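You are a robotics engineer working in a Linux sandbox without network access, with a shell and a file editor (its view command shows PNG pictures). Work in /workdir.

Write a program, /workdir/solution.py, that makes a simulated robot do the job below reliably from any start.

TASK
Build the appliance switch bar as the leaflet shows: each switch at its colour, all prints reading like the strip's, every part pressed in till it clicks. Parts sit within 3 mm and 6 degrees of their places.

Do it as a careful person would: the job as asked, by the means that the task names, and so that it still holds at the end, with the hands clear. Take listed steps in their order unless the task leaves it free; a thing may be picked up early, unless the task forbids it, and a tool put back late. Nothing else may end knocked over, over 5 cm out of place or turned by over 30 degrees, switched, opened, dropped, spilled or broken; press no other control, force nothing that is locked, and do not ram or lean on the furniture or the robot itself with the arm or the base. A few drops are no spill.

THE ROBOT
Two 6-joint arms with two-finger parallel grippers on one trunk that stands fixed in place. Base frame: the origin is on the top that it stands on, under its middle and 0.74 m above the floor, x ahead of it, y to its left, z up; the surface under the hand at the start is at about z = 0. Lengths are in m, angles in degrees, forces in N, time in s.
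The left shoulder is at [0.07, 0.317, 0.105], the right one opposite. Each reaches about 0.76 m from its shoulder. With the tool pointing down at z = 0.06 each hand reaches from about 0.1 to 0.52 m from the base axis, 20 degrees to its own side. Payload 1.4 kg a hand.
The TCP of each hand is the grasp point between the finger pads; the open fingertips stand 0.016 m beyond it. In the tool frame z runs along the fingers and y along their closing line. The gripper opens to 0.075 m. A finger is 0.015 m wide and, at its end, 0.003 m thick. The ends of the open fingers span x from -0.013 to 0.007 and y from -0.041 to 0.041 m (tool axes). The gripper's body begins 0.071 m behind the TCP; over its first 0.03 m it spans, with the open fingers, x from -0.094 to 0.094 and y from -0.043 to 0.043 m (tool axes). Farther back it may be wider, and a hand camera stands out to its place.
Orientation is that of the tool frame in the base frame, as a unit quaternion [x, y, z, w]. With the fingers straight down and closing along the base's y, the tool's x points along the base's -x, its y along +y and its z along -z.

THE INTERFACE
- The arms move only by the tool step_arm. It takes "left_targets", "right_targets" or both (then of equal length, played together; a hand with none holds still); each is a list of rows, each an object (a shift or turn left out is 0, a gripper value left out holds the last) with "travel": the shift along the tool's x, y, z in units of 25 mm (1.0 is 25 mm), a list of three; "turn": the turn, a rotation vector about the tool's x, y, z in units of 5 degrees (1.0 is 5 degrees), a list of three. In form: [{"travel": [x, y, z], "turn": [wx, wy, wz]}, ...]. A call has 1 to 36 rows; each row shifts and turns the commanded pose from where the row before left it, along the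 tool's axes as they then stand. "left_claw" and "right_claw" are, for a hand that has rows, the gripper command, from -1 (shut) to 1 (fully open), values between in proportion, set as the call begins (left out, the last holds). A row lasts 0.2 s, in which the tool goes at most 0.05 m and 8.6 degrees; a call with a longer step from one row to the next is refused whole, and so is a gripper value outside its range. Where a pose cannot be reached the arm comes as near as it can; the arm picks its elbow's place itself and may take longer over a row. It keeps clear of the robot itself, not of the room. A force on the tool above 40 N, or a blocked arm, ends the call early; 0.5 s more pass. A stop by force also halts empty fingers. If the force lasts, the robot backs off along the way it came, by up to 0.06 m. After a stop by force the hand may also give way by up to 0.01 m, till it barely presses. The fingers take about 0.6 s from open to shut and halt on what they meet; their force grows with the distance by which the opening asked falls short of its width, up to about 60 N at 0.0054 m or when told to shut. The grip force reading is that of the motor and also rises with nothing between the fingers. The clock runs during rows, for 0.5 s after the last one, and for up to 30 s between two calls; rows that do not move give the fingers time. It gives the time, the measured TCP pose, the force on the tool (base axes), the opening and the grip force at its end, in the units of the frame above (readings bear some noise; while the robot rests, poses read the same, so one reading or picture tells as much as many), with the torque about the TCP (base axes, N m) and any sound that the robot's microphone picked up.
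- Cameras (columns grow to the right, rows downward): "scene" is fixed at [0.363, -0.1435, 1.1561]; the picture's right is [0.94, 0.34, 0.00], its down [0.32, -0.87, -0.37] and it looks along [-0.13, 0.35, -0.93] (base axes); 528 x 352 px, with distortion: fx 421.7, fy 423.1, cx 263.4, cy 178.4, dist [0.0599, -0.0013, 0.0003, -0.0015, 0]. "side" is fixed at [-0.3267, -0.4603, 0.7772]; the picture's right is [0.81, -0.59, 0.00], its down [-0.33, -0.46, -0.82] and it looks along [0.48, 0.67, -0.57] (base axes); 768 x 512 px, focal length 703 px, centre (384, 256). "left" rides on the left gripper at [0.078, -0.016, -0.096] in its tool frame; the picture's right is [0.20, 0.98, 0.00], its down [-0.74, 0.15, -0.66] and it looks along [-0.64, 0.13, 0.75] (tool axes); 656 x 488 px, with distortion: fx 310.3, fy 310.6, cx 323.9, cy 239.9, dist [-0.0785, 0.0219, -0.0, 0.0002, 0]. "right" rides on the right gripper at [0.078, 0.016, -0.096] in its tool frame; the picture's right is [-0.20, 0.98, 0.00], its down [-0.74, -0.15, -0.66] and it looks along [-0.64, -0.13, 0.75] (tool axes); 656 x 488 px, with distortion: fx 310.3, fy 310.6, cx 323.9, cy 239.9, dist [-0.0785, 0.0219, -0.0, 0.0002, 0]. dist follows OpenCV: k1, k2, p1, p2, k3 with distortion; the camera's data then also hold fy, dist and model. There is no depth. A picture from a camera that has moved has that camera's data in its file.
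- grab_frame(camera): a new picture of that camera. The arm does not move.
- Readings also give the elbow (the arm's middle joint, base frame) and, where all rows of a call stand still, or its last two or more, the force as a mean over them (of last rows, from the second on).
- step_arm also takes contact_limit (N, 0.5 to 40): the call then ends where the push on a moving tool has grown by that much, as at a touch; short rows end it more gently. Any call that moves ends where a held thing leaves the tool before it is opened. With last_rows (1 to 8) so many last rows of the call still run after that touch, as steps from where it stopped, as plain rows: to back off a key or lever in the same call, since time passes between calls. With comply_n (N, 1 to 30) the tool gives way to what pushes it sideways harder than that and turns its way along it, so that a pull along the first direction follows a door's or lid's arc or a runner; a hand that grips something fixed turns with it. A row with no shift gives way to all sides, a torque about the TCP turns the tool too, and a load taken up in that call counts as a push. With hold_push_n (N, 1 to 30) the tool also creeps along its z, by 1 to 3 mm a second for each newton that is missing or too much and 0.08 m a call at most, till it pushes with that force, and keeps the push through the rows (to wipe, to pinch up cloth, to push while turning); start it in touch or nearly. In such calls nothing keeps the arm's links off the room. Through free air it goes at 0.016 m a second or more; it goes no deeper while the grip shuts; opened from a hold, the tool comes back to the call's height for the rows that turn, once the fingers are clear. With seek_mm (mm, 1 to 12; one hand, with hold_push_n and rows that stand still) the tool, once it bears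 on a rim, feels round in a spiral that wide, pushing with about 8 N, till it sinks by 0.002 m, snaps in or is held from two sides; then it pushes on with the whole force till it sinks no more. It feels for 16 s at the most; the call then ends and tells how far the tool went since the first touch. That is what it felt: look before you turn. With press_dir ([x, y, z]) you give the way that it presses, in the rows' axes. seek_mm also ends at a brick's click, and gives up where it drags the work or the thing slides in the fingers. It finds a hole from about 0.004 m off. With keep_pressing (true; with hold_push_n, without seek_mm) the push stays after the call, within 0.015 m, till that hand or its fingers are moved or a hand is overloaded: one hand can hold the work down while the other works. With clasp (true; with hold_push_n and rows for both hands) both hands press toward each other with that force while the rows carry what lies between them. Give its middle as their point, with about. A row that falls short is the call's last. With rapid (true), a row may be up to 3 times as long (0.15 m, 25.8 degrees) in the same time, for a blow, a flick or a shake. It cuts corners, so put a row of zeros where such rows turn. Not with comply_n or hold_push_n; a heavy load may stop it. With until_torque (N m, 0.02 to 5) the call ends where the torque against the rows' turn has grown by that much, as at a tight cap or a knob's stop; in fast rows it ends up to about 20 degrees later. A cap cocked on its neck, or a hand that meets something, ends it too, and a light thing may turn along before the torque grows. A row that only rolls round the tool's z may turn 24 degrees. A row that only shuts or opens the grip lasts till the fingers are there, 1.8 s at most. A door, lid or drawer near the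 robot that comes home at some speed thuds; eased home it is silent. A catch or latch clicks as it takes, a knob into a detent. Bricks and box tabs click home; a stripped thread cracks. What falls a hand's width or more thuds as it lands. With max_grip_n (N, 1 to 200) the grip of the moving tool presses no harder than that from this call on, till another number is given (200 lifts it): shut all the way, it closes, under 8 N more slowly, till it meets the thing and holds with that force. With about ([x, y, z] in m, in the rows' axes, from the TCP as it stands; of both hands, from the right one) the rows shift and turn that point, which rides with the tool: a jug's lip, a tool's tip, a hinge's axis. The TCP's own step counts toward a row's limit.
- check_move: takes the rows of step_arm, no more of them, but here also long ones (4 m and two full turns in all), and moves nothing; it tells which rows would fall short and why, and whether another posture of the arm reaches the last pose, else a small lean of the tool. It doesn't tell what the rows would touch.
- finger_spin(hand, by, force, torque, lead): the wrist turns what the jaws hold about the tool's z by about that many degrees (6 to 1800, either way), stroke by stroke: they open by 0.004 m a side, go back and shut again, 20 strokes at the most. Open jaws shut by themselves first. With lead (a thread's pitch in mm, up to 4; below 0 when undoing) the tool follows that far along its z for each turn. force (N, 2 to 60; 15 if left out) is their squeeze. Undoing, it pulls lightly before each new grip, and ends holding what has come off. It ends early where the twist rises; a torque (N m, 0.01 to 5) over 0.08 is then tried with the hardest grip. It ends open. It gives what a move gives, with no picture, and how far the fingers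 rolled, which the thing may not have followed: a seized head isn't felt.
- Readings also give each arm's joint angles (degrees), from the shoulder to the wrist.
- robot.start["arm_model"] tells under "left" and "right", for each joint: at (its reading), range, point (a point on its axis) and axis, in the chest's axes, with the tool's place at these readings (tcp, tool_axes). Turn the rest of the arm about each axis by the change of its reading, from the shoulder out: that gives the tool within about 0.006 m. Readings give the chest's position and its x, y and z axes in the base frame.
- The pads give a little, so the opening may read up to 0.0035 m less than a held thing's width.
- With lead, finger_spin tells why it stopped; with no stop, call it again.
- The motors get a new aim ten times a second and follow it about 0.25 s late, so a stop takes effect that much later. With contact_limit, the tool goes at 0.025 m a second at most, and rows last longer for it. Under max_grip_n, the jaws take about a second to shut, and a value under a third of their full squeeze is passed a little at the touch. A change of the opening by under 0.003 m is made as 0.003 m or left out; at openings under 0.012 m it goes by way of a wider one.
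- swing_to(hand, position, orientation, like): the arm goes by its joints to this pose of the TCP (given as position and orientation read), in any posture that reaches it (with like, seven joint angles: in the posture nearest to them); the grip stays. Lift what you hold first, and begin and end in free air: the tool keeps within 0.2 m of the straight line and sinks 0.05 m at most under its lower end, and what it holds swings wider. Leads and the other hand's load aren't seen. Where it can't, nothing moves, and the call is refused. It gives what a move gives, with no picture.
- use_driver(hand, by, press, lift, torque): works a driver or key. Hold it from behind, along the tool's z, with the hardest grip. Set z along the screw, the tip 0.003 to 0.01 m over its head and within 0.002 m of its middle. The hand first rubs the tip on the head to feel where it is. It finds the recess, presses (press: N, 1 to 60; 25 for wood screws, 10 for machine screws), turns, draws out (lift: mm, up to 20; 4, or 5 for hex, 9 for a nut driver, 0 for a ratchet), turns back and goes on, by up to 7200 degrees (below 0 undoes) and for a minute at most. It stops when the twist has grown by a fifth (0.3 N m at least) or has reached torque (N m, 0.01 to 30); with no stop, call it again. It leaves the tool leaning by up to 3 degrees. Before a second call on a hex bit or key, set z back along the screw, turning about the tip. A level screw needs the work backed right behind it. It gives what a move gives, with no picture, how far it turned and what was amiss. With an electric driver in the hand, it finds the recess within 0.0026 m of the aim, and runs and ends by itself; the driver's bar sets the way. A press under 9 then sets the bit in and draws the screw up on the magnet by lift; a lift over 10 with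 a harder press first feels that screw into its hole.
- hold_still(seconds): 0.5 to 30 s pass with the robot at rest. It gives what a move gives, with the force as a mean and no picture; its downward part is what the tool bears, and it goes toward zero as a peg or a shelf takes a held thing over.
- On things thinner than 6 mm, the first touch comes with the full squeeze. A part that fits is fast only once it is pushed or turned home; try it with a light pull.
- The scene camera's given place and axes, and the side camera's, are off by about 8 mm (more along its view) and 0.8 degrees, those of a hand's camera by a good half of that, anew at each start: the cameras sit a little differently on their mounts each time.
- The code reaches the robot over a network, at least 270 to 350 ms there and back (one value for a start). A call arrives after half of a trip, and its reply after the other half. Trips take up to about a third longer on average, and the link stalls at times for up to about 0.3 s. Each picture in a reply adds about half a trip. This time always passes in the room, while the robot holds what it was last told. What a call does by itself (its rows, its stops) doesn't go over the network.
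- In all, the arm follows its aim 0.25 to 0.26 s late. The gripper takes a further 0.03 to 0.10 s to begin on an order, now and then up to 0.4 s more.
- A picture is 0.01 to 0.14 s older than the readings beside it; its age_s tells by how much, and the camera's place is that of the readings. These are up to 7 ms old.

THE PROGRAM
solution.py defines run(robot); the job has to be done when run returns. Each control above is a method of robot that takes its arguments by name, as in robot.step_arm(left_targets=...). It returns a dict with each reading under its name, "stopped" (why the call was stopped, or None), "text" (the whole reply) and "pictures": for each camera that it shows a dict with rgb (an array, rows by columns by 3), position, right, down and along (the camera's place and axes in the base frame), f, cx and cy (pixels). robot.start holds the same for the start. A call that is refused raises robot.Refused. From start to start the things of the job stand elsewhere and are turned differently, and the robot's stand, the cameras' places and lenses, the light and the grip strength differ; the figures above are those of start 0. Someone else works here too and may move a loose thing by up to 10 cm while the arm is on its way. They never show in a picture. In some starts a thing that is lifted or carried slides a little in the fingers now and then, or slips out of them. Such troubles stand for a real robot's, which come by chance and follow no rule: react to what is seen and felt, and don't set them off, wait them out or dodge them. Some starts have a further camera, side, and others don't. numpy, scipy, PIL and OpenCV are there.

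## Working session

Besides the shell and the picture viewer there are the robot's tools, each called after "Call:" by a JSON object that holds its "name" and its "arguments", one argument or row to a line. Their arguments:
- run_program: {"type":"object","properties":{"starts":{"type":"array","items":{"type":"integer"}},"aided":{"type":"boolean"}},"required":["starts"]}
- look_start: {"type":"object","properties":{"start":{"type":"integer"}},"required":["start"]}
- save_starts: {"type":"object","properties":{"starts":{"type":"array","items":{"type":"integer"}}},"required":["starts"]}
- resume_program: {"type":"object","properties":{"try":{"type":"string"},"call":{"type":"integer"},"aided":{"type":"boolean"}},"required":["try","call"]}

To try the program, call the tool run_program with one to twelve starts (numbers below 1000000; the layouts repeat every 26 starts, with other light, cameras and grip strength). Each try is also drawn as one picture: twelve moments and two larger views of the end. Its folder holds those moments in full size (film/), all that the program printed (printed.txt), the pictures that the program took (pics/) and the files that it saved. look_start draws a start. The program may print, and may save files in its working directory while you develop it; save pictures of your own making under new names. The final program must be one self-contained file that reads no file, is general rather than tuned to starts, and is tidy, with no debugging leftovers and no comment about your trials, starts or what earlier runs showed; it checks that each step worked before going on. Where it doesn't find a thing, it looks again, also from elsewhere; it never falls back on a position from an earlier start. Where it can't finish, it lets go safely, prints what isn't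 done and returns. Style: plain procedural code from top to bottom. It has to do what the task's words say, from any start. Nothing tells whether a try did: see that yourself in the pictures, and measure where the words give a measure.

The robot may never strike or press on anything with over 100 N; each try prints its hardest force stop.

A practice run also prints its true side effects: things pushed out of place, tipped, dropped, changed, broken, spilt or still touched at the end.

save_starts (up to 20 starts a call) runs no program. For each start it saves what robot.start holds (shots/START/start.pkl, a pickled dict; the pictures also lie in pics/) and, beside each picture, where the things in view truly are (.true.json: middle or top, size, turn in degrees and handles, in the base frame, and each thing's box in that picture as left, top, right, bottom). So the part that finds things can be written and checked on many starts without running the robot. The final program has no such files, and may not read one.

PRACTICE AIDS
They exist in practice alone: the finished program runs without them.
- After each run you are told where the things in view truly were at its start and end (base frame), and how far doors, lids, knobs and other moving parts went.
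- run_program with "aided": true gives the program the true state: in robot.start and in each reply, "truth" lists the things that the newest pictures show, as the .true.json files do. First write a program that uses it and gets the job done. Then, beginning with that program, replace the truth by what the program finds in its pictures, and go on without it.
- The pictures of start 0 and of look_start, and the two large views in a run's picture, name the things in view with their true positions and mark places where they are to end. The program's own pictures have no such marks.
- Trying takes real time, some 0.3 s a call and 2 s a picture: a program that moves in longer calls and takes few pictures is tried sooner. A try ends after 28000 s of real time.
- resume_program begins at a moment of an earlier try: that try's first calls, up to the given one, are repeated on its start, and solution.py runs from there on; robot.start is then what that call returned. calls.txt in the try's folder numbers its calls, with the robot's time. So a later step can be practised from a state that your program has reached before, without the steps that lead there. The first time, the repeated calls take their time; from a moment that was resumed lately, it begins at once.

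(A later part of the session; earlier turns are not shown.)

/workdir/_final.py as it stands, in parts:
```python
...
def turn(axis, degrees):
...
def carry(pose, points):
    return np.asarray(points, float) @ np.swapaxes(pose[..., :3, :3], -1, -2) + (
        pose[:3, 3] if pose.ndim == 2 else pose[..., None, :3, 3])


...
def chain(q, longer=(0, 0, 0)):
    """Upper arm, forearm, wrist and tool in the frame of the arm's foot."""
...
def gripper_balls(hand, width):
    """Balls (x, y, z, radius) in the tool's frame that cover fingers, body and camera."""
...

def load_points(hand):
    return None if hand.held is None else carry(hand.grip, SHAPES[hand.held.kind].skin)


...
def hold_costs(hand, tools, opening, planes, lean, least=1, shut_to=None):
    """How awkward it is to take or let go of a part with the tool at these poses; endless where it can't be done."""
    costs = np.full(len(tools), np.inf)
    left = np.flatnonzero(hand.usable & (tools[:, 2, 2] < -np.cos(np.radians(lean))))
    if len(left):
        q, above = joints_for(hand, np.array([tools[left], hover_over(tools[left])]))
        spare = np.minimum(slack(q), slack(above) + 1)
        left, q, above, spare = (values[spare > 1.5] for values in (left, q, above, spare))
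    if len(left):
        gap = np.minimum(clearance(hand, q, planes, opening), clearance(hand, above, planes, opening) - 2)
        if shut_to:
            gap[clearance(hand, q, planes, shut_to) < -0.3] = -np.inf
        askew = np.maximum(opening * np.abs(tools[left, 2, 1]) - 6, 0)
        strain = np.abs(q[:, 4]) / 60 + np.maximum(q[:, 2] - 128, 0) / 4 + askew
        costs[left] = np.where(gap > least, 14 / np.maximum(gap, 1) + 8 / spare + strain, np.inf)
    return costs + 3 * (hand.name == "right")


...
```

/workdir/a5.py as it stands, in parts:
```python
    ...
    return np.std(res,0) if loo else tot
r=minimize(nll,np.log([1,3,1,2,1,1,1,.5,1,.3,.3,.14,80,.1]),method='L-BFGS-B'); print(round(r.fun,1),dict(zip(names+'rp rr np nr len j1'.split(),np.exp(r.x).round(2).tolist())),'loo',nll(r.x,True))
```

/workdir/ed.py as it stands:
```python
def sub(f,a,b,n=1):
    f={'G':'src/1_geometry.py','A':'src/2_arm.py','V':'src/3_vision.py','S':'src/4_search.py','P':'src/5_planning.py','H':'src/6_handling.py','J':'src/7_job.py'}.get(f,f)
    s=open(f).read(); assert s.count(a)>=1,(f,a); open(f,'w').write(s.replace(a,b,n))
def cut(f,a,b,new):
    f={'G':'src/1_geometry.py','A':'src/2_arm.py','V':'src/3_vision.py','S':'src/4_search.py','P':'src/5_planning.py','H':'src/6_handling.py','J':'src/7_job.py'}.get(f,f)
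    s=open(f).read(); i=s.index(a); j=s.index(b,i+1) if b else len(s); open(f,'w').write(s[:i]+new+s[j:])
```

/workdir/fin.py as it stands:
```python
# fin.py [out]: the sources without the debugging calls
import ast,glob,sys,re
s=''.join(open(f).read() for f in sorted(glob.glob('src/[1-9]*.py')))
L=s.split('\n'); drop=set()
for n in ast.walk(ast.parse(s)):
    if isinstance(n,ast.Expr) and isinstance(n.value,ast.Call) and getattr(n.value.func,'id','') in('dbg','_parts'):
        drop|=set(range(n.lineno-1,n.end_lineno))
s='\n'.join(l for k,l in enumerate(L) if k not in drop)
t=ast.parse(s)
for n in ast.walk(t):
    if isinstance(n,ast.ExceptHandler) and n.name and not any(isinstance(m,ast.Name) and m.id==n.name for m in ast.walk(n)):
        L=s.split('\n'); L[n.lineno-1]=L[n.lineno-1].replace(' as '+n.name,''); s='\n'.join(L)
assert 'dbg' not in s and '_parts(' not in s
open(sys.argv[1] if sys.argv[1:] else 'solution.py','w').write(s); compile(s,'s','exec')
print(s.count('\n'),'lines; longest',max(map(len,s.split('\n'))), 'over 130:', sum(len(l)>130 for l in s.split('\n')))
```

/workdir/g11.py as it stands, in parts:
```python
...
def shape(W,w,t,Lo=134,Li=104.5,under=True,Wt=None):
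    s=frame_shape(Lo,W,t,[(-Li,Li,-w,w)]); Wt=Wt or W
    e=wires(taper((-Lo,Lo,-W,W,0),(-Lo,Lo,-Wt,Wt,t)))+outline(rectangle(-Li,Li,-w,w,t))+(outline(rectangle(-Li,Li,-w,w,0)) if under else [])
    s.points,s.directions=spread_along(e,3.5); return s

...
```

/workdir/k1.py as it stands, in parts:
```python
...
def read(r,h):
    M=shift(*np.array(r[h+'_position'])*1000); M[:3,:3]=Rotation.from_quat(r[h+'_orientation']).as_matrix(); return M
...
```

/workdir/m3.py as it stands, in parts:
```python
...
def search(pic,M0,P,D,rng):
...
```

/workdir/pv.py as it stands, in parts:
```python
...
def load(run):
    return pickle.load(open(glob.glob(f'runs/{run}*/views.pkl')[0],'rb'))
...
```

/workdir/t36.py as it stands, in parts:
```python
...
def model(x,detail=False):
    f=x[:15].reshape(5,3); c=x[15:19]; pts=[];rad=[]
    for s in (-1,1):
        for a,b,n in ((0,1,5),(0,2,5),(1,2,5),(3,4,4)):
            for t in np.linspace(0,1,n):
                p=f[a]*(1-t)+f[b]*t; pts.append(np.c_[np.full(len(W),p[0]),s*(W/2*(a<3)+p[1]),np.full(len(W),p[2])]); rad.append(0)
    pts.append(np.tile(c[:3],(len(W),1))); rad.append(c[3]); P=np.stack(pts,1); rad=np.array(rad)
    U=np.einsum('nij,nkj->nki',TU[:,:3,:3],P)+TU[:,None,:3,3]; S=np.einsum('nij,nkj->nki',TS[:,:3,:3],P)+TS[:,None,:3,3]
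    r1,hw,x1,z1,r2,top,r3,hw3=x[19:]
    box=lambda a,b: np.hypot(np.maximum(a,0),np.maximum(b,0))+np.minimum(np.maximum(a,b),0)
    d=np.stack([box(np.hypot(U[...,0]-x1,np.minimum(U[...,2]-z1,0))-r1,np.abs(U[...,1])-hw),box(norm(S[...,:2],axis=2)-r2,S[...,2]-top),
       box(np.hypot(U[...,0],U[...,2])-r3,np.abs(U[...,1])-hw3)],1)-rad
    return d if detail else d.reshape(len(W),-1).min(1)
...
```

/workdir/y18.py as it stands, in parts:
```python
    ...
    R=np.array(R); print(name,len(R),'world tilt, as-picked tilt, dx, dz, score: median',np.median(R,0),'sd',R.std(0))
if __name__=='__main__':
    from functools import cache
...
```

```bash
cd /workdir; export OMP_NUM_THREADS=1; cat > pb.py <<'EOF'
import pickle,re,numpy as np
from _final import *
np.set_printoptions(suppress=True,linewidth=200,precision=1)
out,foot=pickle.load(open('runs/055_start11/probe.pkl','rb'))
Q=[];Y=[];W=[];F=[]
for p,t,w in out:
    m=re.search(r'short: row ([\d, ]+)',t); bad=set(int(x)-1 for x in m[1].replace(',',' ').split()) if m else set()
    for k,q in enumerate(p):
        if k in bad and k-1 in bad: continue
        Q.append(q);Y.append(k in bad);W.append(w);F.append(k==min(bad) if bad else False)
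Q=np.array(Q);Y=np.array(Y);W=np.array(W);F=np.array(F)
hand=Record(side=1)
upper,fore,wrist,tool=chain(Q)
def gaps(Q,W):
    upper,fore,wrist,tool=chain(Q)
    G=np.zeros((len(Q),4,len(gripper_balls(hand,0))))
    for w in set(W):
        k=W==w; b=gripper_balls(hand,w); P=carry(tool[k],b[:,:3]); r=np.minimum(b[:,3],14)
        G[k,0]=np.maximum(norm(P[...,:2],axis=2)-46,P[...,2]+20)-r
        on=carry(inv(upper[k]),P); on[...,2]-=np.clip(on[...,2],0,264)
        G[k,1]=np.maximum(norm(on[...,::2],axis=2)-35,np.abs(on[...,1])-42)-r
        G[k,2]=norm(np.maximum(np.abs(P-(0,0,-102))-(38,102,2.5),0),axis=2)-r
        G[k,3]=np.maximum(norm(P[...,:2]+foot[:2,3],axis=2)-55,-100)-r
    return G
if __name__=='__main__':
    G=gaps(Q,W); g=G.min(2)
    print(len(Q),Y.sum())
    for j,n in enumerate(['foot','arm','plate','mast']):
        e=[-50,-10,0,5,10,15,20,25,30,40,50,70,999]
        print(n,' '.join('%d:%d/%d'%(a,Y[(g[:,j]>=a)&(g[:,j]<b)].sum(),((g[:,j]>=a)&(g[:,j]<b)).sum()) for a,b in zip(e,e[1:])))
    m=g[:,:2].min(1)
    print('unexplained',(Y&(m>0)).sum(),'false',(~Y&(m<0)).sum())
    k=np.flatnonzero(Y&(m>5))[:40]
    for i in k: print(Q[i],W[i].round(),g[i],G[i].argmin(1),tool[i,:3,3],F[i])
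EOF
python pb.py
```

```text
8788 867
foot -50:48/48 -10:56/58 0:49/57 5:74/82 10:77/111 15:101/171 20:83/242 25:41/277 30:126/804 40:93/904 50:93/2098 70:26/3936
arm -50:220/227 -10:249/414 0:111/333 5:83/430 10:43/471 15:37/504 20:25/567 25:17/527 30:31/1180 40:19/1331 50:21/1865 70:11/939
plate -50:0/0 -10:19/21 0:24/40 5:26/39 10:38/52 15:38/62 20:53/103 25:65/153 30:113/339 40:110/494 50:170/1336 70:211/6149
mast -50:18/69 -10:8/51 0:1/44 5:1/24 10:7/47 15:5/40 20:4/66 25:1/49 30:13/121 40:17/147 50:46/295 70:744/7833
unexplained 386 false 173
[121.  -38.5 142.4  70.7 -27.2 -89.7] 75.0 [ 18.9   7.2  60.1 252.7] [ 93 103   3 107] [-98.7  92.9 -34.7] True
[-55.9 -26.8 145.5  60.1  19.2 -16.1] 75.0 [32.5 12.5 14.2 78.7] [103 122   7  86] [   5.4 -125.8  -57.3] True
[-104.2   -0.1  115.6   72.6   -2.1  -49. ] 75.0 [112.  103.   89.4 -53.8] [103 103   3 110] [ -76.2 -191.1  -22.2] True
[ 56.4 -31.9 150.2  47.6  48.6  51. ] 75.0 [ 20.6  22.3  47.  308.8] [122 122 122 102] [167.3  67.4 -49.4] True
[ 89.4 -71.7 165.2  40.   -4.2  63.9] 75.0 [ 39.2  20.7  36.4 297.7] [116 124  72 121] [-49.6 176.5 -49.4] False
[-57.  -20.2 134.3  64.2  22.   20.1] 75.0 [60.8  5.2 57.8 48.6] [122 122   1  96] [  37.3 -146.   -32.4] True
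[-55.6 -11.9 141.4  63.2  17.6  81.4] 75.0 [35.7 29.4  4.5 91.8] [ 92 102   2  95] [  67.7 -114.5  -89.3] True
[-43.7 -14.8 140.   66.3  21.2 -23.2] 75.0 [30.4 21.4 26.6 91.8] [103 103   7  92] [  22.  -126.7  -46.9] True
[-88.  -11.7 139.1  47.6  45.8  28.5] 75.0 [ 34.   24.1  81.3 -37.6] [122 122 122  97] [ -98.1 -180.6  -50.2] True
[115.3  27.8 117.1  85.4  -1.4  25.8] 75.0 [ 49.5  32.8  42.7 328.5] [  2 122   4   3] [-73.9 101.7 -55. ] True
[132.4  14.1 125.3  70.3  23.6  58.6] 75.0 [ 77.5  62.7  25.8 295.5] [  2 122   0 122] [-77.  132.4 -89.2] True
[-42.8  15.3 124.9  80.7   2.9   7.8] 75.0 [ 46.3  12.1  40.8 137. ] [  0 122   4  96] [ 73.4 -71.4 -48.2] True
[ 62.9   5.8 141.1  65.5  24.  -53.6] 75.0 [ 37.7  13.9  21.8 291.9] [103  93  95   3] [132.2  39.1 -74.4] True
[-47.4 -16.6 143.5  60.5  -1.7 -83.8] 75.0 [47.6 30.8  3.6 55. ] [103 103   1 122] [  66.4 -129.7  -85. ] False
[-77.5 -35.9 150.   55.5   3.7  77.6] 75.0 [33.3 22.9  9.4 49.8] [102 102   6 107] [  63.5 -137.5  -71.6] True
[-115.4  -43.3  149.3   59.1  -10.3  107.8] 75.0 [20.  12.5 60.9 33.9] [106 106  30  93] [  -5.8 -177.7  -36.7] False
[ 61.2  -9.3 133.   76.5  -2.9  80.4] 75.0 [ 47.4  29.5  50.3 337.5] [22 72  4 96] [ 15.  134.9 -46.1] True
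[ 72.7   6.8 130.8  81.   -5.5  89.1] 75.0 [ 43.8  33.7  41.5 332.1] [30 34  5  6] [-23.2 126.  -61.7] False
[107.1  25.  118.6  85.4  25.6  88.7] 75.0 [ 60.7  67.3  36.2 356.6] [2 2 0 2] [-10.8 144.3 -80.9] False
[-72.3 -46.7 159.9  34.2   4.1  29.2] 75.0 [ 8.9  5.6 38.3 49.4] [122 122  72  96] [  62.2 -163.3  -84.2] True
[-50.3 -68.4 155.7  56.2 -21.1 -86.3] 75.0 [24.6 14.7 65.2 87.2] [118 115  63 122] [ 116.5 -110.9  -29.8] False
[125.4 -49.2 155.3  42.5 -40.3 -36.8] 75.0 [ 31.8  29.1  46.5 263.6] [122 118 122 103] [-161.4   76.2  -41.9] True
[ -4.2 -24.7 154.2  59.9 -21.   78.4] 75.0 [  6.9   5.3  23.  245. ] [ 86 116   6 106] [100.2  92.6 -79.3] True
[-19.5 -34.1 140.3  47.9  24.2  21.7] 75.0 [ 29.1  12.4 113.7 181.9] [122 122 122  92] [ 160.2 -113.   -19. ] True
[ 38.9 -31.  142.2  45.4 -31.2 -13.6] 75.0 [ 25.8  17.   96.9 304.3] [122 122 122 122] [ 93.7 175.  -26.6] True
[-75.4   5.5 133.8  67.9 -10.7  35.8] 75.0 [36.7 19.2 16.1 68.1] [  2 122   6 110] [ 82.6 -94.8 -74.4] True
[ 82.5 -41.1 160.   40.9   1.   77.7] 75.0 [ 44.1  39.6  13.  333.3] [102 116  62 102] [-18.5 168.4 -96.1] True
[-116.6   -9.1  128.4   70.1  -17.3   56.5] 75.0 [71.6 59.1 72.5 -0.6] [102  92   6  87] [   3.5 -181.5  -22. ] True
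[102.7  10.8 128.2  81.9  23.6  -6.1] 75.0 [ 32.3  12.9  48.7 328.9] [  3 122   7   3] [ 48.1 108.6 -27.3] False
[-43.3 -14.6 133.9  78.4  -3.8 -59.9] 75.0 [15.6  8.3 45.9 88.9] [  3  63   0 122] [ 55.5 -89.4 -36.3] True
[-75.5  -7.3 128.3  76.4  19.   14.8] 75.0 [65.4  7.6 48.1 15. ] [  1 122   3 106] [ -13.  -123.9  -24.1] True
[-132.1  -19.1  153.    61.4  -44.9   48.8] 75.0 [31.3  8.  24.2 49.8] [108 116  96  97] [  51.2 -153.2  -31.9] False
[ 28.7 -15.7 136.1  58.3 -18.    4. ] 75.0 [ 47.9   7.1  78.2 292.5] [122 122   0 122] [106.8 120.4 -50.1] True
[ 93.4  15.6 138.3  59.7 -36.9  18.3] 75.0 [ 45.1   6.1  15.4 313.9] [122 122  88   2] [-117.1  101.3  -81.5] False
[104.7 -44.3 157.7  44.9  40.   77.1] 75.0 [ 43.8  30.9  32.7 332.7] [102 108  62 122] [ 31.2 173.3 -69.4] True
[-100.4  -36.8  153.5   60.4  -37.    63.8] 75.0 [30.  10.1 44.5 70.7] [108 108  96 107] [ 111.8 -119.6  -28.9] True
[-124.   -32.9  159.3   41.9  -23.4   54.6] 75.0 [32.  23.1 12.2 39. ] [102 116  68  87] [  10.7 -161.1  -88.4] False
[-135.   -49.8  163.9   42.5  -32.5   61.8] 75.0 [34.9  6.  26.  43.4] [116 116  76   7] [  -1.5 -174.   -60.7] False
[-55.6 -36.5 139.4  46.  -15.   -0.6] 75.0 [ 36.8  18.4 116.5 133.7] [122 122 122 102] [ 147.3 -139.8   -7.5] True
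[ 57.  -21.3 138.7  70.4 -12.8  39.3] 75.0 [ 20.9   9.3  42.8 313. ] [ 82  92   6 102] [  3.1 122.3 -36.7] True
```

```bash
cd /workdir; export OMP_NUM_THREADS=1; cat > pb2.py <<'EOF'
from pb import *
from scipy.optimize import minimize
keep=Q[:,0]>-60
keep|=(gaps(Q,W)[:,3].min(1)>45)
Q,Y,W=Q[keep],Y[keep],W[keep]
upper,fore,wrist,tool=chain(Q)
swing=turn('z',Q[:,0])
def seg(P,a,b):
    d=b-a; t=np.clip(((P-a)@d)/(d@d),0,1); return norm(P-a-t[...,None]*d,axis=-1)
def box(P,c,h):
    d=np.abs(P-c)-h; return norm(np.maximum(d,0),axis=-1)+np.minimum(d.max(-1),0)
# balls: x,y,z,r ; the first NF move with the fingers
B0=np.array([(2,0,10,3),(-10,4,-15,6),(-30,8,-40,10),(-75,12,-55,10),(-5,10,-55,8),(-79,35,-84,14),(-2,35,-84,14),(-44,0,-130,30),(82,-16,-102,24),(45,-10,-108,14),(-44,0,-166,35)],float)
NF=5;NS=7
O0=np.array([66,-20, 0,0,20,264,50,10, 58,122,22, 30,30,30,0],float)
iu=inv(upper)
def model(x,soft=3):
    B=x[:B0.size].reshape(-1,4);o=x[B0.size:]
    b=np.repeat(B[None],len(Q),0); b[:,:NF,1]+=W[:,None]/2
    b=np.concatenate([b,b[:,:NS]*(1,-1,1,1)],1)
    P=np.einsum('nij,nkj->nki',tool[:,:3,:3],b[...,:3])+tool[:,None,:3,3]; r=b[...,3]
    U=np.einsum('nij,nkj->nki',iu[:,:3,:3],P)+iu[:,None,:3,3]
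    g=np.stack([seg(P,np.array([0,0,-130.]),np.array([0,0,o[1]]))-o[0],
      seg(U*(1,0,1)+(0,1,0)*np.maximum(np.abs(U)-abs(o[7]),0),np.array([o[2],0,o[4]]),np.array([o[3],0,o[5]]))-o[6],
      box(P,np.array([0,0,-105.]),np.array([38,102,5.])+o[11:14]-30)-o[10]],1)-r[:,None]
    return g
def loss(x):
    g=model(x).reshape(len(Q),-1); m=g.min(1); m=m-1.5*np.log(np.exp(-(g-m[:,None])/1.5).sum(1))
    z=np.where(Y,m,-m)/2.5
    return np.minimum(np.logaddexp(0,z),3+0.05*z).sum()+((x-x0)**2).sum()/200
x0=np.r_[B0.ravel(),O0]
m=model(x0).min((1,2)); k=(m<45); Q,Y,W,tool,iu=Q[k],Y[k],W[k],tool[k],iu[k]; print(len(Q),Y.sum())
r=minimize(loss,x0,method='L-BFGS-B',options=dict(maxiter=60,eps=0.05,maxfun=9000))
m=model(r.x).min((1,2)); print(r.fun,'missed',(Y&(m>0)).sum(),'false',(~Y&(m<0)).sum())
print(r.x[:B0.size].reshape(-1,4));print(r.x[B0.size:])
g=model(r.x)[Y&(m<0)]; import collections; print(collections.Counter(zip(*np.unravel_index(g.reshape(len(g),-1).argmin(1),g.shape[1:]))).most_common(30).__str__().replace('np.int64',''))
pickle.dump(r.x,open('pb2.pkl','wb'))
EOF
time python pb2.py
```

```text
6545 804
485.0257975079481 missed 116 false 77
[[  -2.8    0.4    7.3    4. ]
 [   4.    11.3  -18.1    2.3]
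 [ -41.9    1.3  -34.6   10.8]
 [ -79.9   14.9  -58.5   11.7]
 [  -3.1   13.9  -56.    12. ]
 [ -81.6   28.8  -71.1   14. ]
 [   0.1   31.6  -72.2    9.5]
 [ -43.3   -2.7 -121.9   31.8]
 [  90.1  -20.6 -108.5   10.4]
 [  45.8   -6.8 -113.4   10.4]
 [ -47.3   -0.6 -166.    33.5]]
[ 62.8  -4.8   6.6 -34.4  26.6 259.6  36.4  10.   58.  122.   20.5  10.4  18.7  70.6  -0. ]
[(((1), (8)), 148), (((2), (11)), 64), (((0), (8)), 54), (((2), (0)), 40), (((0), (14)), 30), (((0), (1)), 27), (((0), (4)), 27), (((0), (3)), 25), (((0), (0)), 22), (((0), (15)), 22), (((0), (12)), 20), (((2), (14)), 15), (((0), (5)), 14), (((2), (8)), 13), (((2), (12)), 13), (((2), (3)), 12), (((0), (16)), 12), (((0), (11)), 11), (((2), (13)), 10), (((2), (4)), 9), (((0), (17)), 9), (((2), (2)), 8), (((2), (5)), 7), (((0), (6)), 7), (((0), (9)), 7), (((0), (10)), 7), (((2), (15)), 6), (((2), (1)), 6), (((1), (15)), 6), (((2), (16)), 5)]
real	3m28.572s
user	3m10.981s
sys	0m17.406s
```

```bash
cd /workdir; export OMP_NUM_THREADS=1; cat > pb3.py <<'EOF'
from pb import *
import itertools
G=gaps(Q,W); keep=G[:,3].min(1)>45; G,Y=G[keep],Y[keep]; g=G.min(2)
res=[]
for a,b,c in itertools.product(range(8,26,2),range(-6,12,2),range(8,30,2)):
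    m=np.min([g[:,0]-a,g[:,1]-b,g[:,2]-c],0); res.append(((Y&(m>0)).sum()+(~Y&(m<0)).sum(),(Y&(m>0)).sum(),(~Y&(m<0)).sum(),a,b,c))
for r in sorted(res)[:5]: print(np.array(r))
_,_,_,a,b,c=sorted(res)[0]
m=np.min([g[:,0]-a,g[:,1]-b,g[:,2]-c],0)
e=[-99,-15,-10,-6,-3,0,3,6,10,15,20,999]
print(' '.join('%d:%d/%d'%(a,Y[(m>=a)&(m<b)].sum(),((m>=a)&(m<b)).sum()) for a,b in zip(e,e[1:])))
R,A=pickle.load(open('rf3.pkl','rb'))
for n,X in (('refused',R),('accepted',A[A[:,2]>100])):
    g=gaps(X,np.full(len(X),54.)).min(2); m=np.min([g[:,0]-a,g[:,1]-b,g[:,2]-c],0)
    print(n,np.histogram(m,e)[0])
    if n=='refused':
        for q,x in list(zip(X[m>10],g[m>10]))[-25:]: print(q,x)
EOF
python pb3.py
```

```text
[434 275 159  18  -6  16]
[434 282 152  18  -6  14]
[434 291 143  18  -6  10]
[435 287 148  18  -6  12]
[436 298 138  18  -6   8]
-99:159/173 -15:94/113 -10:94/115 -6:92/134 -3:88/151 0:65/174 3:61/210 6:56/307 10:38/494 15:26/518 20:29/5816
refused [ 11  13  11  13  14  29  13  27  23  13 135]
[128.  -6.  91.  75.   8.   2.] [178.7 107.2 251.1 369.5]
[127.  -8.  56.  26.   9.  87.] [484.8 252.1 578.3 379.2]
[134.   0. 133.  38.  26. -81.] [170.5 148.2 133.4 413.4]
[133.  14. 112.  57.  28. -58.] [197.6 163.  168.1 462.2]
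[134.  -7.  85.  74.  31.  15.] [196.8 121.8 285.5 367.4]
[138.  13. 121.  53.  33. -68.] [179.2 151.4 144.7 424.9]
[132.  15. 114.  51.  35.  -6.] [142.2 108.2 152.1 415.7]
[ 97. -19.  43.  59. -12.  60.] [441.7 202.4 528.  275.2]
[126.  -8.  72.  64. -12.  11.] [245.7 168.1 343.5 391.5]
[132.  31.  98.  69.  38.   4.] [170.9 105.4 168.9 433. ]
[138.  18. 114.  55.  36. -33.] [181.7 118.9 148.1 441.2]
[126.  -2.  77.  70. -17. -11.] [201.6 155.1 302.  421.2]
[131.  10.  50.  69. -13. -42.] [276.4 204.1 416.8 472. ]
[128.  14. 112.  53.  34.  11.] [135.1 112.4 140.5 402.4]
[129.  21.  87.  73.  25.  15.] [178.2 122.  220.1 429.9]
[132. -13.  83.  45.   9. -20.] [246.8 218.5 354.1 406. ]
[130.  38.  86.  82.  27. -24.] [226.3 106.1 166.6 481. ]
[128. -11.  98.  60.   5. -53.] [191.6 191.6 274.8 431. ]
[131.   4. 122.  44.  31. -16.] [130.7 102.3 153.1 413.1]
[128.  -1. 124.  48.  17. -70.] [173.9 156.3 150.  436.6]
[129.  -7.  64.  65.  29.  -9.] [288.5 155.9 379.1 399.4]
[-62. -51. 158.  43. -31. -43.] [ 39.8  23.4  41.5 139.2]
[ 80. -32. 152.  33.  34.  50.] [ 64.1  59.7  44.2 356.9]
[ 104.  -30.  154.   48.   35. -101.] [ 48.7  39.2  44.1 344. ]
[-134.  -20.  150.   61.  -36.   73.] [37.5 22.9 43.3 46.7]
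accepted [    0    10     7    10    14    14    27    84   144   171 16200]
```

```bash
cd /workdir; export OMP_NUM_THREADS=1; cat > pb4.py <<'EOF'
from pb import *
import glob,collections
C=collections.Counter()
for f in sorted(glob.glob('runs/0[4-5]*/dev.txt')):
    for l in open(f):
        m=re.search(r'REFUSED \[([^]]*)\] goal \[([^]]*)\]',l)
        if m:
            q=np.array([[float(x) for x in m[1].split()]]); g=gaps(q,np.array([54.])).min(2)[0]
            mm=min(g[0]-18,g[1]+6,g[2]-16)
            C[f[5:8],'far' if mm>20 else 'mid' if mm>3 else 'near']+=1
            if mm>3 and f[5:8]>='049': print(f[5:-8],q[0].astype(int),np.array(m[2].split(),float).astype(int),g.round(),chain(q)[3][0,:3,3].round())
print(sorted(C.items()))
EOF
python pb4.py | tail -62 | cut -c1-700
```

```text
049_start130 [ 81 -32 153  32  34  50] [ 85 -35 146  46  36  55] [ 63.  60.  40. 355.] [ 96. 188. -69.]
049_start130 [ 104  -30  154   49   35 -101] [ 105  -31  153   52   35 -100] [ 46.  36.  45. 341.] [ 89. 183. -42.]
049_start132 [-134   -7  136   73  -22   44] [-135   -5  136   73  -24   41] [43. 24. 50. 56.] [  -8. -139.  -35.]
049_start132 [-67 -23 143  60   3 -65] [-66 -25 135  70   3 -65] [47. 33. 24. 62.] [  10. -148.  -65.]
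049_start134 [ 28 -25 146  45   8  30] [ 29 -28 137  57   8  30] [ 21.   2.  82. 314.] [151.  79. -79.]
049_start135 [-77  16 123  75  -7  15] [-77  14 118  83  -7  15] [62. 28. 23. 37.] [  60. -120.  -65.]
049_start135 [-76   7 128  71  -5  17] [-76   5 122  79  -5  17] [57. 18. 22. 42.] [  57. -115.  -65.]
049_start135 [-99 -28 143  59  -2 -37] [-100  -30  134   71   -2  -37] [42. 30. 24. 19.] [ -41. -129.  -59.]
049_start135 [-111  -39  147   58  -12  -48] [-113  -40  138   70  -12  -50] [31. 20. 26. 33.] [ -46. -128.  -57.]
049_start135 [-73 -16 136  73  13 -23] [-73 -16 136  73  13 -23] [32. 21. 46. 53.] [ -23. -109.  -34.]
049_start135 [-63 -50 157  44 -31 -44] [-67 -51 150  55 -33 -49] [ 41.  24.  45. 137.] [ 123. -111.  -63.]
049_start135 [-74 -53 157  50 -41 -54] [-78 -53 153  57 -42 -59] [ 29.   8.  41. 133.] [ 116. -108.  -54.]
050_start141 [ 89   8 128  78  15 -23] [ 90   8 126  81  15 -23] [ 44.  30.  43. 338.] [ 61. 107. -41.]
050_start141 [ 68 -29 140  69  -1 -48] [ 68 -29 137  73  -1 -48] [ 24.  14.  42. 305.] [ 70.  93. -42.]
050_start141 [ 82 -10 135  72  10 -33] [ 83 -11 132  76  10 -33] [ 38.  28.  40. 333.] [ 67.  97. -44.]
050_start145 [ 62 -48 153  34 -14 -14] [ 62 -48 153  34 -14 -14] [ 28.  17.  72. 312.] [ 67. 190. -36.]
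050_start145 [ 58 -55 158  32 -18 -15] [ 59 -55 158  32 -18 -15] [ 23.  19.  56. 305.] [ 68. 185. -42.]
051_start161 [-124   20  122   70  -27   39] [-126   17  114   81  -26   37] [111.  64.  66. -11.] [ -11. -196.  -68.]
051_start161 [-62 -50 158  42 -31 -43] [-68 -52 151  54 -33 -49] [ 42.  26.  41. 137.] [ 127. -111.  -66.]
051_start164 [ 28  -3 134  60   0  -8] [ 28  -6 126  71   0  -9] [ 42.  17.  64. 275.] [128.  61. -79.]
051_start167 [ 89   9 127  79  15 -23] [ 90   8 126  81  15 -23] [ 45.  32.  46. 340.] [ 62. 108. -39.]
051_start167 [ 82 -10 134  73  10 -33] [ 83 -11 132  76  10 -33] [ 39.  30.  44. 334.] [ 67.  99. -40.]
051_start167 [ 69 -28 140  69  -1 -48] [ 69 -29 137  73  -1 -48] [ 24.  14.  41. 307.] [ 68.  94. -43.]
051_start167 [ 57 -36 139  73  -9 -60] [ 57 -36 139  73  -9 -60] [ 23.   9.  55. 295.] [ 71.  88. -28.]
051_start167 [ 76 -19 138  70   5 -40] [ 76 -20 135  74   5 -40] [ 29.  20.  38. 318.] [ 67.  94. -46.]
051_start167 [ 84  -8 131  78  -8 -56] [ 88 -11 136  80   4 -51] [ 33.  30.  39. 330.] [ 25. 109. -40.]
051_start167 [116   1 132  83   8 -61] [118  -4 139  82  12 -60] [ 30.  11.  43. 324.] [ 15. 108. -35.]
051_start167 [ 31 -37 143  76  -1  95] [ 31 -38 141  79  -1  95] [ 21.  -1.  46. 261.] [ 69.  96. -38.]
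051_start171 [ 62 -47 152  35 -14 -14] [ 62 -47 153  34 -14 -14] [ 28.  16.  75. 312.] [ 67. 190. -35.]
051_start187 [-61 -51 158  42 -30 -42] [-67 -53 151  54 -33 -48] [ 41.  26.  42. 138.] [ 127. -111.  -64.]
051_start190 [ 29  -4 133  62   0  -8] [ 29  -6 126  71   0  -8] [ 50.  17.  64. 276.] [126.  63. -72.]
053_start223 [-134  -20  150   61  -36   73] [-136  -21  147   67  -35   71] [38. 23. 43. 47.] [  20. -169.  -41.]
053_start223 [ 62 -46 152  35 -14 -14] [ 62 -46 152  34 -14 -14] [ 28.  16.  74. 312.] [ 67. 189. -38.]
053_start225 [-81 -37 159  25 -36 -37] [-84 -42 154  37 -38 -40] [66. 62. 26. 81.] [ 106. -179.  -75.]
054_start245 [ 90  10 129  76  16 -23] [ 90   9 126  81  16 -23] [ 44.  30.  34. 338.] [ 62. 107. -50.]
054_start245 [ 83  -9 135  72  11 -33] [ 83 -10 132  76  10 -33] [ 38.  28.  39. 333.] [ 68.  98. -45.]
054_start245 [ 77 -19 137  70   6 -40] [ 78 -20 135  74   6 -39] [ 33.  24.  42. 323.] [ 70.  99. -42.]
054_start245 [ 86   0 131  74  13 -28] [ 86  -1 129  78  13 -28] [ 46.  31.  39. 340.] [ 65. 107. -45.]
054_start245 [ 58 -35 139  72  -8 -58] [ 58 -35 139  72  -8 -58] [ 24.  11.  54. 296.] [ 72.  90. -30.]
054_start245 [ 42 -38 139  74 -16 -65] [ 44 -39 141  74 -17 -72] [ 25.   8.  59. 273.] [ 78.  81. -25.]
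054_start245 [ 32 -37 140  79  -1  94] [ 32 -37 141  79  -1  95] [ 26.   6.  59. 263.] [ 67.  97. -25.]
054_start245 [107  -2 135  84   8 -74] [113  -1 138  85   9 -73] [ 25.   9.  33. 313.] [ 38.  97. -38.]
054_start271 [ 89  11 130  74  16 -24] [ 90   8 125  81  15 -23] [ 44.  30.  27. 338.] [ 65. 106. -58.]
054_start271 [ 69 -28 140  69   0 -48] [ 69 -28 137  73   0 -48] [ 25.  14.  41. 307.] [ 71.  93. -43.]
054_start271 [ 82 -10 133  73  10 -33] [ 82 -10 132  76  10 -33] [ 44.  34.  46. 337.] [ 68. 104. -37.]
054_start271 [ 86   1 133  72  13 -29] [ 87  -1 129  78  13 -28] [ 42.  32.  30. 335.] [ 65. 102. -54.]
054_start271 [ 76 -19 138  70   5 -41] [ 77 -20 135  74   5 -40] [ 29.  20.  38. 320.] [ 68.  94. -46.]
054_start271 [ 44 -39 139  75 -17 -71] [ 44 -39 141  74 -17 -71] [ 25.   7.  60. 285.] [ 75.  85. -24.]
054_start271 [ 31 -38 142  77  -1  94] [ 31 -38 141  79  -1  94] [ 21.   2.  52. 261.] [ 69.  96. -32.]
054_start297 [ 90  10 127  78  16 -23] [ 90   9 125  81  16 -22] [ 49.  33.  42. 343.] [ 62. 112. -43.]
054_start297 [ 69 -27 142  66   0 -48] [ 69 -28 137  73   0 -48] [ 24.  14.  31. 309.] [ 71.  95. -54.]
054_start297 [ 82  -9 136  70  10 -33] [ 83 -10 132  76  10 -33] [ 39.  30.  32. 334.] [ 67.  99. -51.]
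054_start297 [ 77 -18 139  68   6 -40] [ 77 -19 135  74   6 -39] [ 30.  21.  32. 322.] [ 69.  96. -52.]
054_start3333 [-62 -51 158  43 -31 -43] [-68 -52 151  55 -33 -49] [ 40.  23.  41. 139.] [ 126. -109.  -65.]
[(('042', 'far'), 3), (('044', 'mid'), 1), (('045', 'far'), 1), (('045', 'mid'), 1), (('045', 'near'), 4), (('046', 'far'), 2), (('046', 'mid'), 1), (('047', 'far'), 7), (('047', 'mid'), 9), (('047', 'near'), 16), (('048', 'far'), 2), (('048', 'mid'), 4), (('048', 'near'), 7), (('049', 'far'), 4), (('049', 'mid'), 8), (('049', 'near'), 4), (('050', 'far'), 1), (('050', 'mid'), 4), (('050', 'near'), 7), (('051', 'far'), 7), (('051', 'mid'), 7), (('051', 'near'), 9), (('053', 'mid'), 3), (('053', 'near'), 2), (('054', 'far'), 5), (('054', 'mid'), 15), (('054', 'near'), 23)]
```

```bash
cd /workdir; export OMP_NUM_THREADS=1; cat > pb5.py <<'EOF'
from pb import *
import glob
from scipy.optimize import minimize
G=gaps(Q,W); keep=(G[:,3].min(1)>45)&(G[:,:3].min((1,2))<75); Q,Y,W=Q[keep],Y[keep],W[keep]
R=[]
for f in sorted(glob.glob('runs/04[7-9]*/dev.txt')+glob.glob('runs/05*/dev.txt')):
    R+=[[float(x) for x in m.split()] for m in re.findall(r'REFUSED \[([^]]*)\]',open(f).read())]
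R=np.array(R); g=gaps(R,np.full(len(R),54.)).min(2); R=R[(g[:,3]>45)&(g[:,:3].min(1)<60)]
def prep(Q,W):
    upper,fore,wrist,tool=chain(Q); b=np.array([gripper_balls(hand,w) for w in (0,1)]); b=b[0]+(b[1]-b[0])*W[:,None,None]
    P=np.einsum('nij,nkj->nki',tool[:,:3,:3],b[...,:3])+tool[:,None,:3,3]; iu=inv(upper)
    return np.float32(P),np.float32(np.einsum('nij,nkj->nki',iu[:,:3,:3],P)+iu[:,None,:3,3]),np.float32(np.minimum(b[...,3],14))
def model(x,D):
    P,U,r=D; x=np.float32(x)
    a=np.sqrt(P[...,0]**2+P[...,1]**2+np.maximum(P[...,2]-x[1],0)**2)-x[0]
    d=np.abs(P-np.float32([x[2],0,-105]))-x[3:6]; b=norm(np.maximum(d,0),axis=-1)+np.minimum(d.max(-1),0)-x[6]
    t=np.clip(U[...,2],x[7],264); c=np.sqrt((U[...,0]-x[8]-x[9]*t/100)**2+np.maximum(np.abs(U[...,1])-x[10],0)**2+(U[...,2]-t)**2)-x[11]
    return np.stack([(a-r).min(1),(b-r).min(1),(c-r).min(1)],1)
D=prep(Q,W);DR=prep(R,np.full(len(R),54.))
def loss(x):
    m=model(x,D).min(1); z=np.where(Y,m,-m)/3
    return float(np.minimum(np.logaddexp(0,z),3+0.05*z).sum())+((x-x0)**2).sum()/500
x0=np.array([60,-10,0,18,90,45,20,20,0,0,8,35.])
r=minimize(loss,x0,method='Powell',options=dict(maxfev=1500,xtol=0.02,ftol=1e-3))
M=model(r.x,D);m=M.min(1);print(len(Q),Y.sum(),r.fun,r.x,'missed',(Y&(m>0)).sum(),'false',(~Y&(m<0)).sum(),np.bincount(M[Y].argmin(1)))
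e=[-99,-15,-10,-6,-3,0,3,6,10,15,20,999]
print(' '.join('%d:%d/%d'%(a,Y[(m>=a)&(m<b)].sum(),((m>=a)&(m<b)).sum()) for a,b in zip(e,e[1:])))
print('logged',np.histogram(model(r.x,DR).min(1),e)[0])
_,A=pickle.load(open('rf3.pkl','rb'));A=A[A[:,2]>115];print('accepted',np.histogram(model(r.x,prep(A,np.full(len(A),40.))).min(1),e)[0])
EOF
time python pb5.py
```

```text
7703 802 515.614617863667 [ 48.3  -8.7   1.7  21.8  95.4  50.2  11.2   3.8  -7.6 -12.6  -2.7  53.5] missed 127 false 86 [ 26 261 515]
-99:196/196 -15:128/129 -10:134/135 -6:106/122 -3:111/179 0:56/162 3:33/200 6:26/301 10:5/442 15:2/471 20:5/5366
logged [12 17 20 12 28 18 13  7  6  2  0]
accepted [   0    0    0    2    3   14   32   46  116  195 8701]
real	1m29.800s
user	1m29.504s
sys	0m0.208s
```

```bash
cd /workdir; export OMP_NUM_THREADS=1; python - <<'EOF'
s=open('pb5.py').read()
i=s.index('def model');j=s.index('D=prep')
s=s[:i]+'''def model(x,D):
    P,U,r=D; x=np.float32(x)
    b=norm(np.maximum(np.abs(P-np.float32([0,0,-105]))-x[:3],0),axis=-1)-x[3]
    c=norm(U-np.float32([x[4],0,x[5]]),axis=-1)-x[6]
    d=np.maximum(np.hypot(U[...,0],U[...,2]-np.clip(U[...,2],0,264))-35,np.abs(U[...,1])-42)+x[7]
    a=np.maximum(norm(P[...,:2],axis=2)-46,P[...,2]+20)
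    return np.stack([(a-r).min(1),(b-r).min(1),(c-r).min(1),(d-r).min(1)],1)
'''+s[j:].replace('[60,-10,0,18,90,45,20,20,0,0,8,35.]','[22,95,50,11,0,0,50,20.]').replace('maxfev=1500','maxfev=700')
open('pb6.py','w').write(s)
EOF
time python pb6.py
```

```text
7703 802 572.7805600387702 [21.3 93.6 49.3 13.2 -6.2 10.5 53.4  7.7] missed 132 false 99 [ 23 255 444  80]
-99:168/168 -15:159/160 -10:128/135 -6:105/136 -3:110/170 0:56/173 3:32/217 6:32/314 10:4/471 15:3/526 20:5/5233
logged [ 5 27 19 12 23 21 15  3  5  5  0]
accepted [   0    0    0    4    1   17   30   54  122  203 8678]
real	0m18.093s
user	0m17.822s
sys	0m0.240s
```

```bash
cd /workdir; rm -rf src_054; cp -r src src_054; cat > _e.py <<'EOF'
from ed import *
sub('A','''def load_points(hand):''','''def room_at_foot(hand, q, width):
    """The hand's gap to about where the robot refuses it: a box round the arm's foot and a ball round its shoulder."""
    upper, _, _, tool = chain(q)
    balls = gripper_balls(hand, width)
    points = carry(tool, balls[:, :3])
    to_box = norm(np.maximum(np.abs(points + (0, 0, 105)) - (21, 94, 49), 0), axis=2) - 13
    to_ball = norm(points - carry(upper, [(-6, 0, 10)]), axis=2) - 53
    return (np.minimum(to_box, to_ball) - np.minimum(balls[:, 3], 14)).min(1)


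def load_points(hand):''')
sub('P','''        askew = np.maximum(opening * np.abs(tools[left, 2, 1]) - 6, 0)
        strain = np.abs(q[:, 4]) / 60 + np.maximum(q[:, 2] - 128, 0) / 4 + askew
        costs[left] = np.where(gap > least, 14 / np.maximum(gap, 1) + 8 / spare + strain, np.inf)
''','''        room = np.minimum(room_at_foot(hand, q, opening), room_at_foot(hand, above, opening))
        askew = np.maximum(opening * np.abs(tools[left, 2, 1]) - 6, 0)
        strain = np.abs(q[:, 4]) / 60 + np.maximum(q[:, 2] - 128, 0) / 4 + np.maximum(7 - room, 0) ** 2 / 5 + askew
        costs[left] = np.where((gap > least) & (room > -5), 14 / np.maximum(gap, 1) + 8 / spare + strain, np.inf)
''')
EOF
python _e.py; python fin.py _final.py; python lint.py; ./mk.sh; sed -n 1,60p rs.py; cat pv.py | head -30
```

```text
1988 lines; longest 120 over 130: 0
unused top {'_', 'run'}
attrs never read set()
2054 solution.py
# rs.py RUN view extra.py : solution.py that takes up the state stored with that view
import sys,pickle,glob,base64,zlib,subprocess
run,k,extra=sys.argv[1],int(sys.argv[2]),sys.argv[3]
e=pickle.load(open(glob.glob(f'runs/{run}/views.pkl')[0],'rb'))[k]
blob=base64.b64encode(zlib.compress(pickle.dumps({x:e.get(x) for x in ('hands','parts','held','clicks','strip')}|{'name':e['hand'].name}))).decode()
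open('_rs.py','w').write(f'''
def take_up(robot):
    import base64, zlib
    e = _pk.loads(zlib.decompress(base64.b64decode("{blob}")))
    job.robot, job.hands, job.parts = robot, e['hands'], e['parts']
    job.clicks = e['clicks'] if e['clicks'] is not None else sum(bool(p.fitted) for p in job.parts)
    job.strip = e['strip'] or job.strip
    for x in job.parts:
        if not hasattr(x,'evidence'): x.evidence=1000 if x.print_seen else 0
    for p, h in zip(job.parts, e['held']):
        if h: job.hands[e['name']].held = p
    for h in job.hands.values():
        h.anchored = False
        if not hasattr(h,'aside'): h.aside = np.r_[75*(h.side>0),FOLDED[1:]]
    take_reading(robot.hold_still(seconds=0.5))
    return job.hands[e['name']]
'''+open(extra).read())
subprocess.run(['./mk.sh','_rs.py']); print('resume at call',e['call'])
import sys,pickle,glob
exec(''.join(open(f).read() for f in sorted(glob.glob('src/[1-9]*.py'))))
from mont import mont
np.set_printoptions(suppress=True,linewidth=200,precision=2)
def load(run):
    return pickle.load(open(glob.glob(f'runs/{run}*/views.pkl')[0],'rb'))
def restore(L,k,parts_from=None):
    e=L[k]; p=dict(e['pic']); p['rgb']=cv2.imdecode(p['rgb'],1)
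    v=make_view(p,e['camera']); v.tool=e['tool']; v.placed=e['placed']; v.doubt=e['doubt']; v.screens=e['screens']; v.bias=e['bias']
    [setattr(h,'aside',np.r_[75*(h.side>0),FOLDED[1:]]) for h in e['hands'].values()]
    [setattr(h,'usable',True) for h in e['hands'].values()]
    job.hands=e['hands']; v.hand=job.hands[e['hand'].name]
    job.parts=L[k if parts_from is None else parts_from]['parts']
    for x in job.parts:
        if not hasattr(x,'evidence'): x.evidence=1000 if x.print_seen else 0
    for x,h in zip(job.parts,e['held']):
        if h and parts_from is None: v.hand.held=x
    return v
def draw(v,items,z=1,box=None,dots=True):
    im=np.clip(v.rgb[:,:,::-1],0,255).astype(np.uint8)
    x0,y0,x1,y1=box or (0,0,*v.size)
    im=cv2.resize(im[y0:y1,x0:x1],None,fx=z,fy=z,interpolation=cv2.INTER_CUBIC)
    for shape,pose in items:
        pts,_=visible_edges(v,shape,pose)
        for x,y in project(v,pts,pose):
            cv2.circle(im,(int(round((x-x0+.5)*z-.5)),int(round((y-y0+.5)*z-.5))),0 if z<3 else 1,(255,0,255),-1)
    return im
def around(v,pt,r):
    x,y=project(v,[pt])[0].astype(int); x=int(np.clip(x,r,v.size[0]-r)); y=int(np.clip(y,r,v.size[1]-r)); return (x-r,y-r,x+r,y+r)
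if __name__=='__main__':
```

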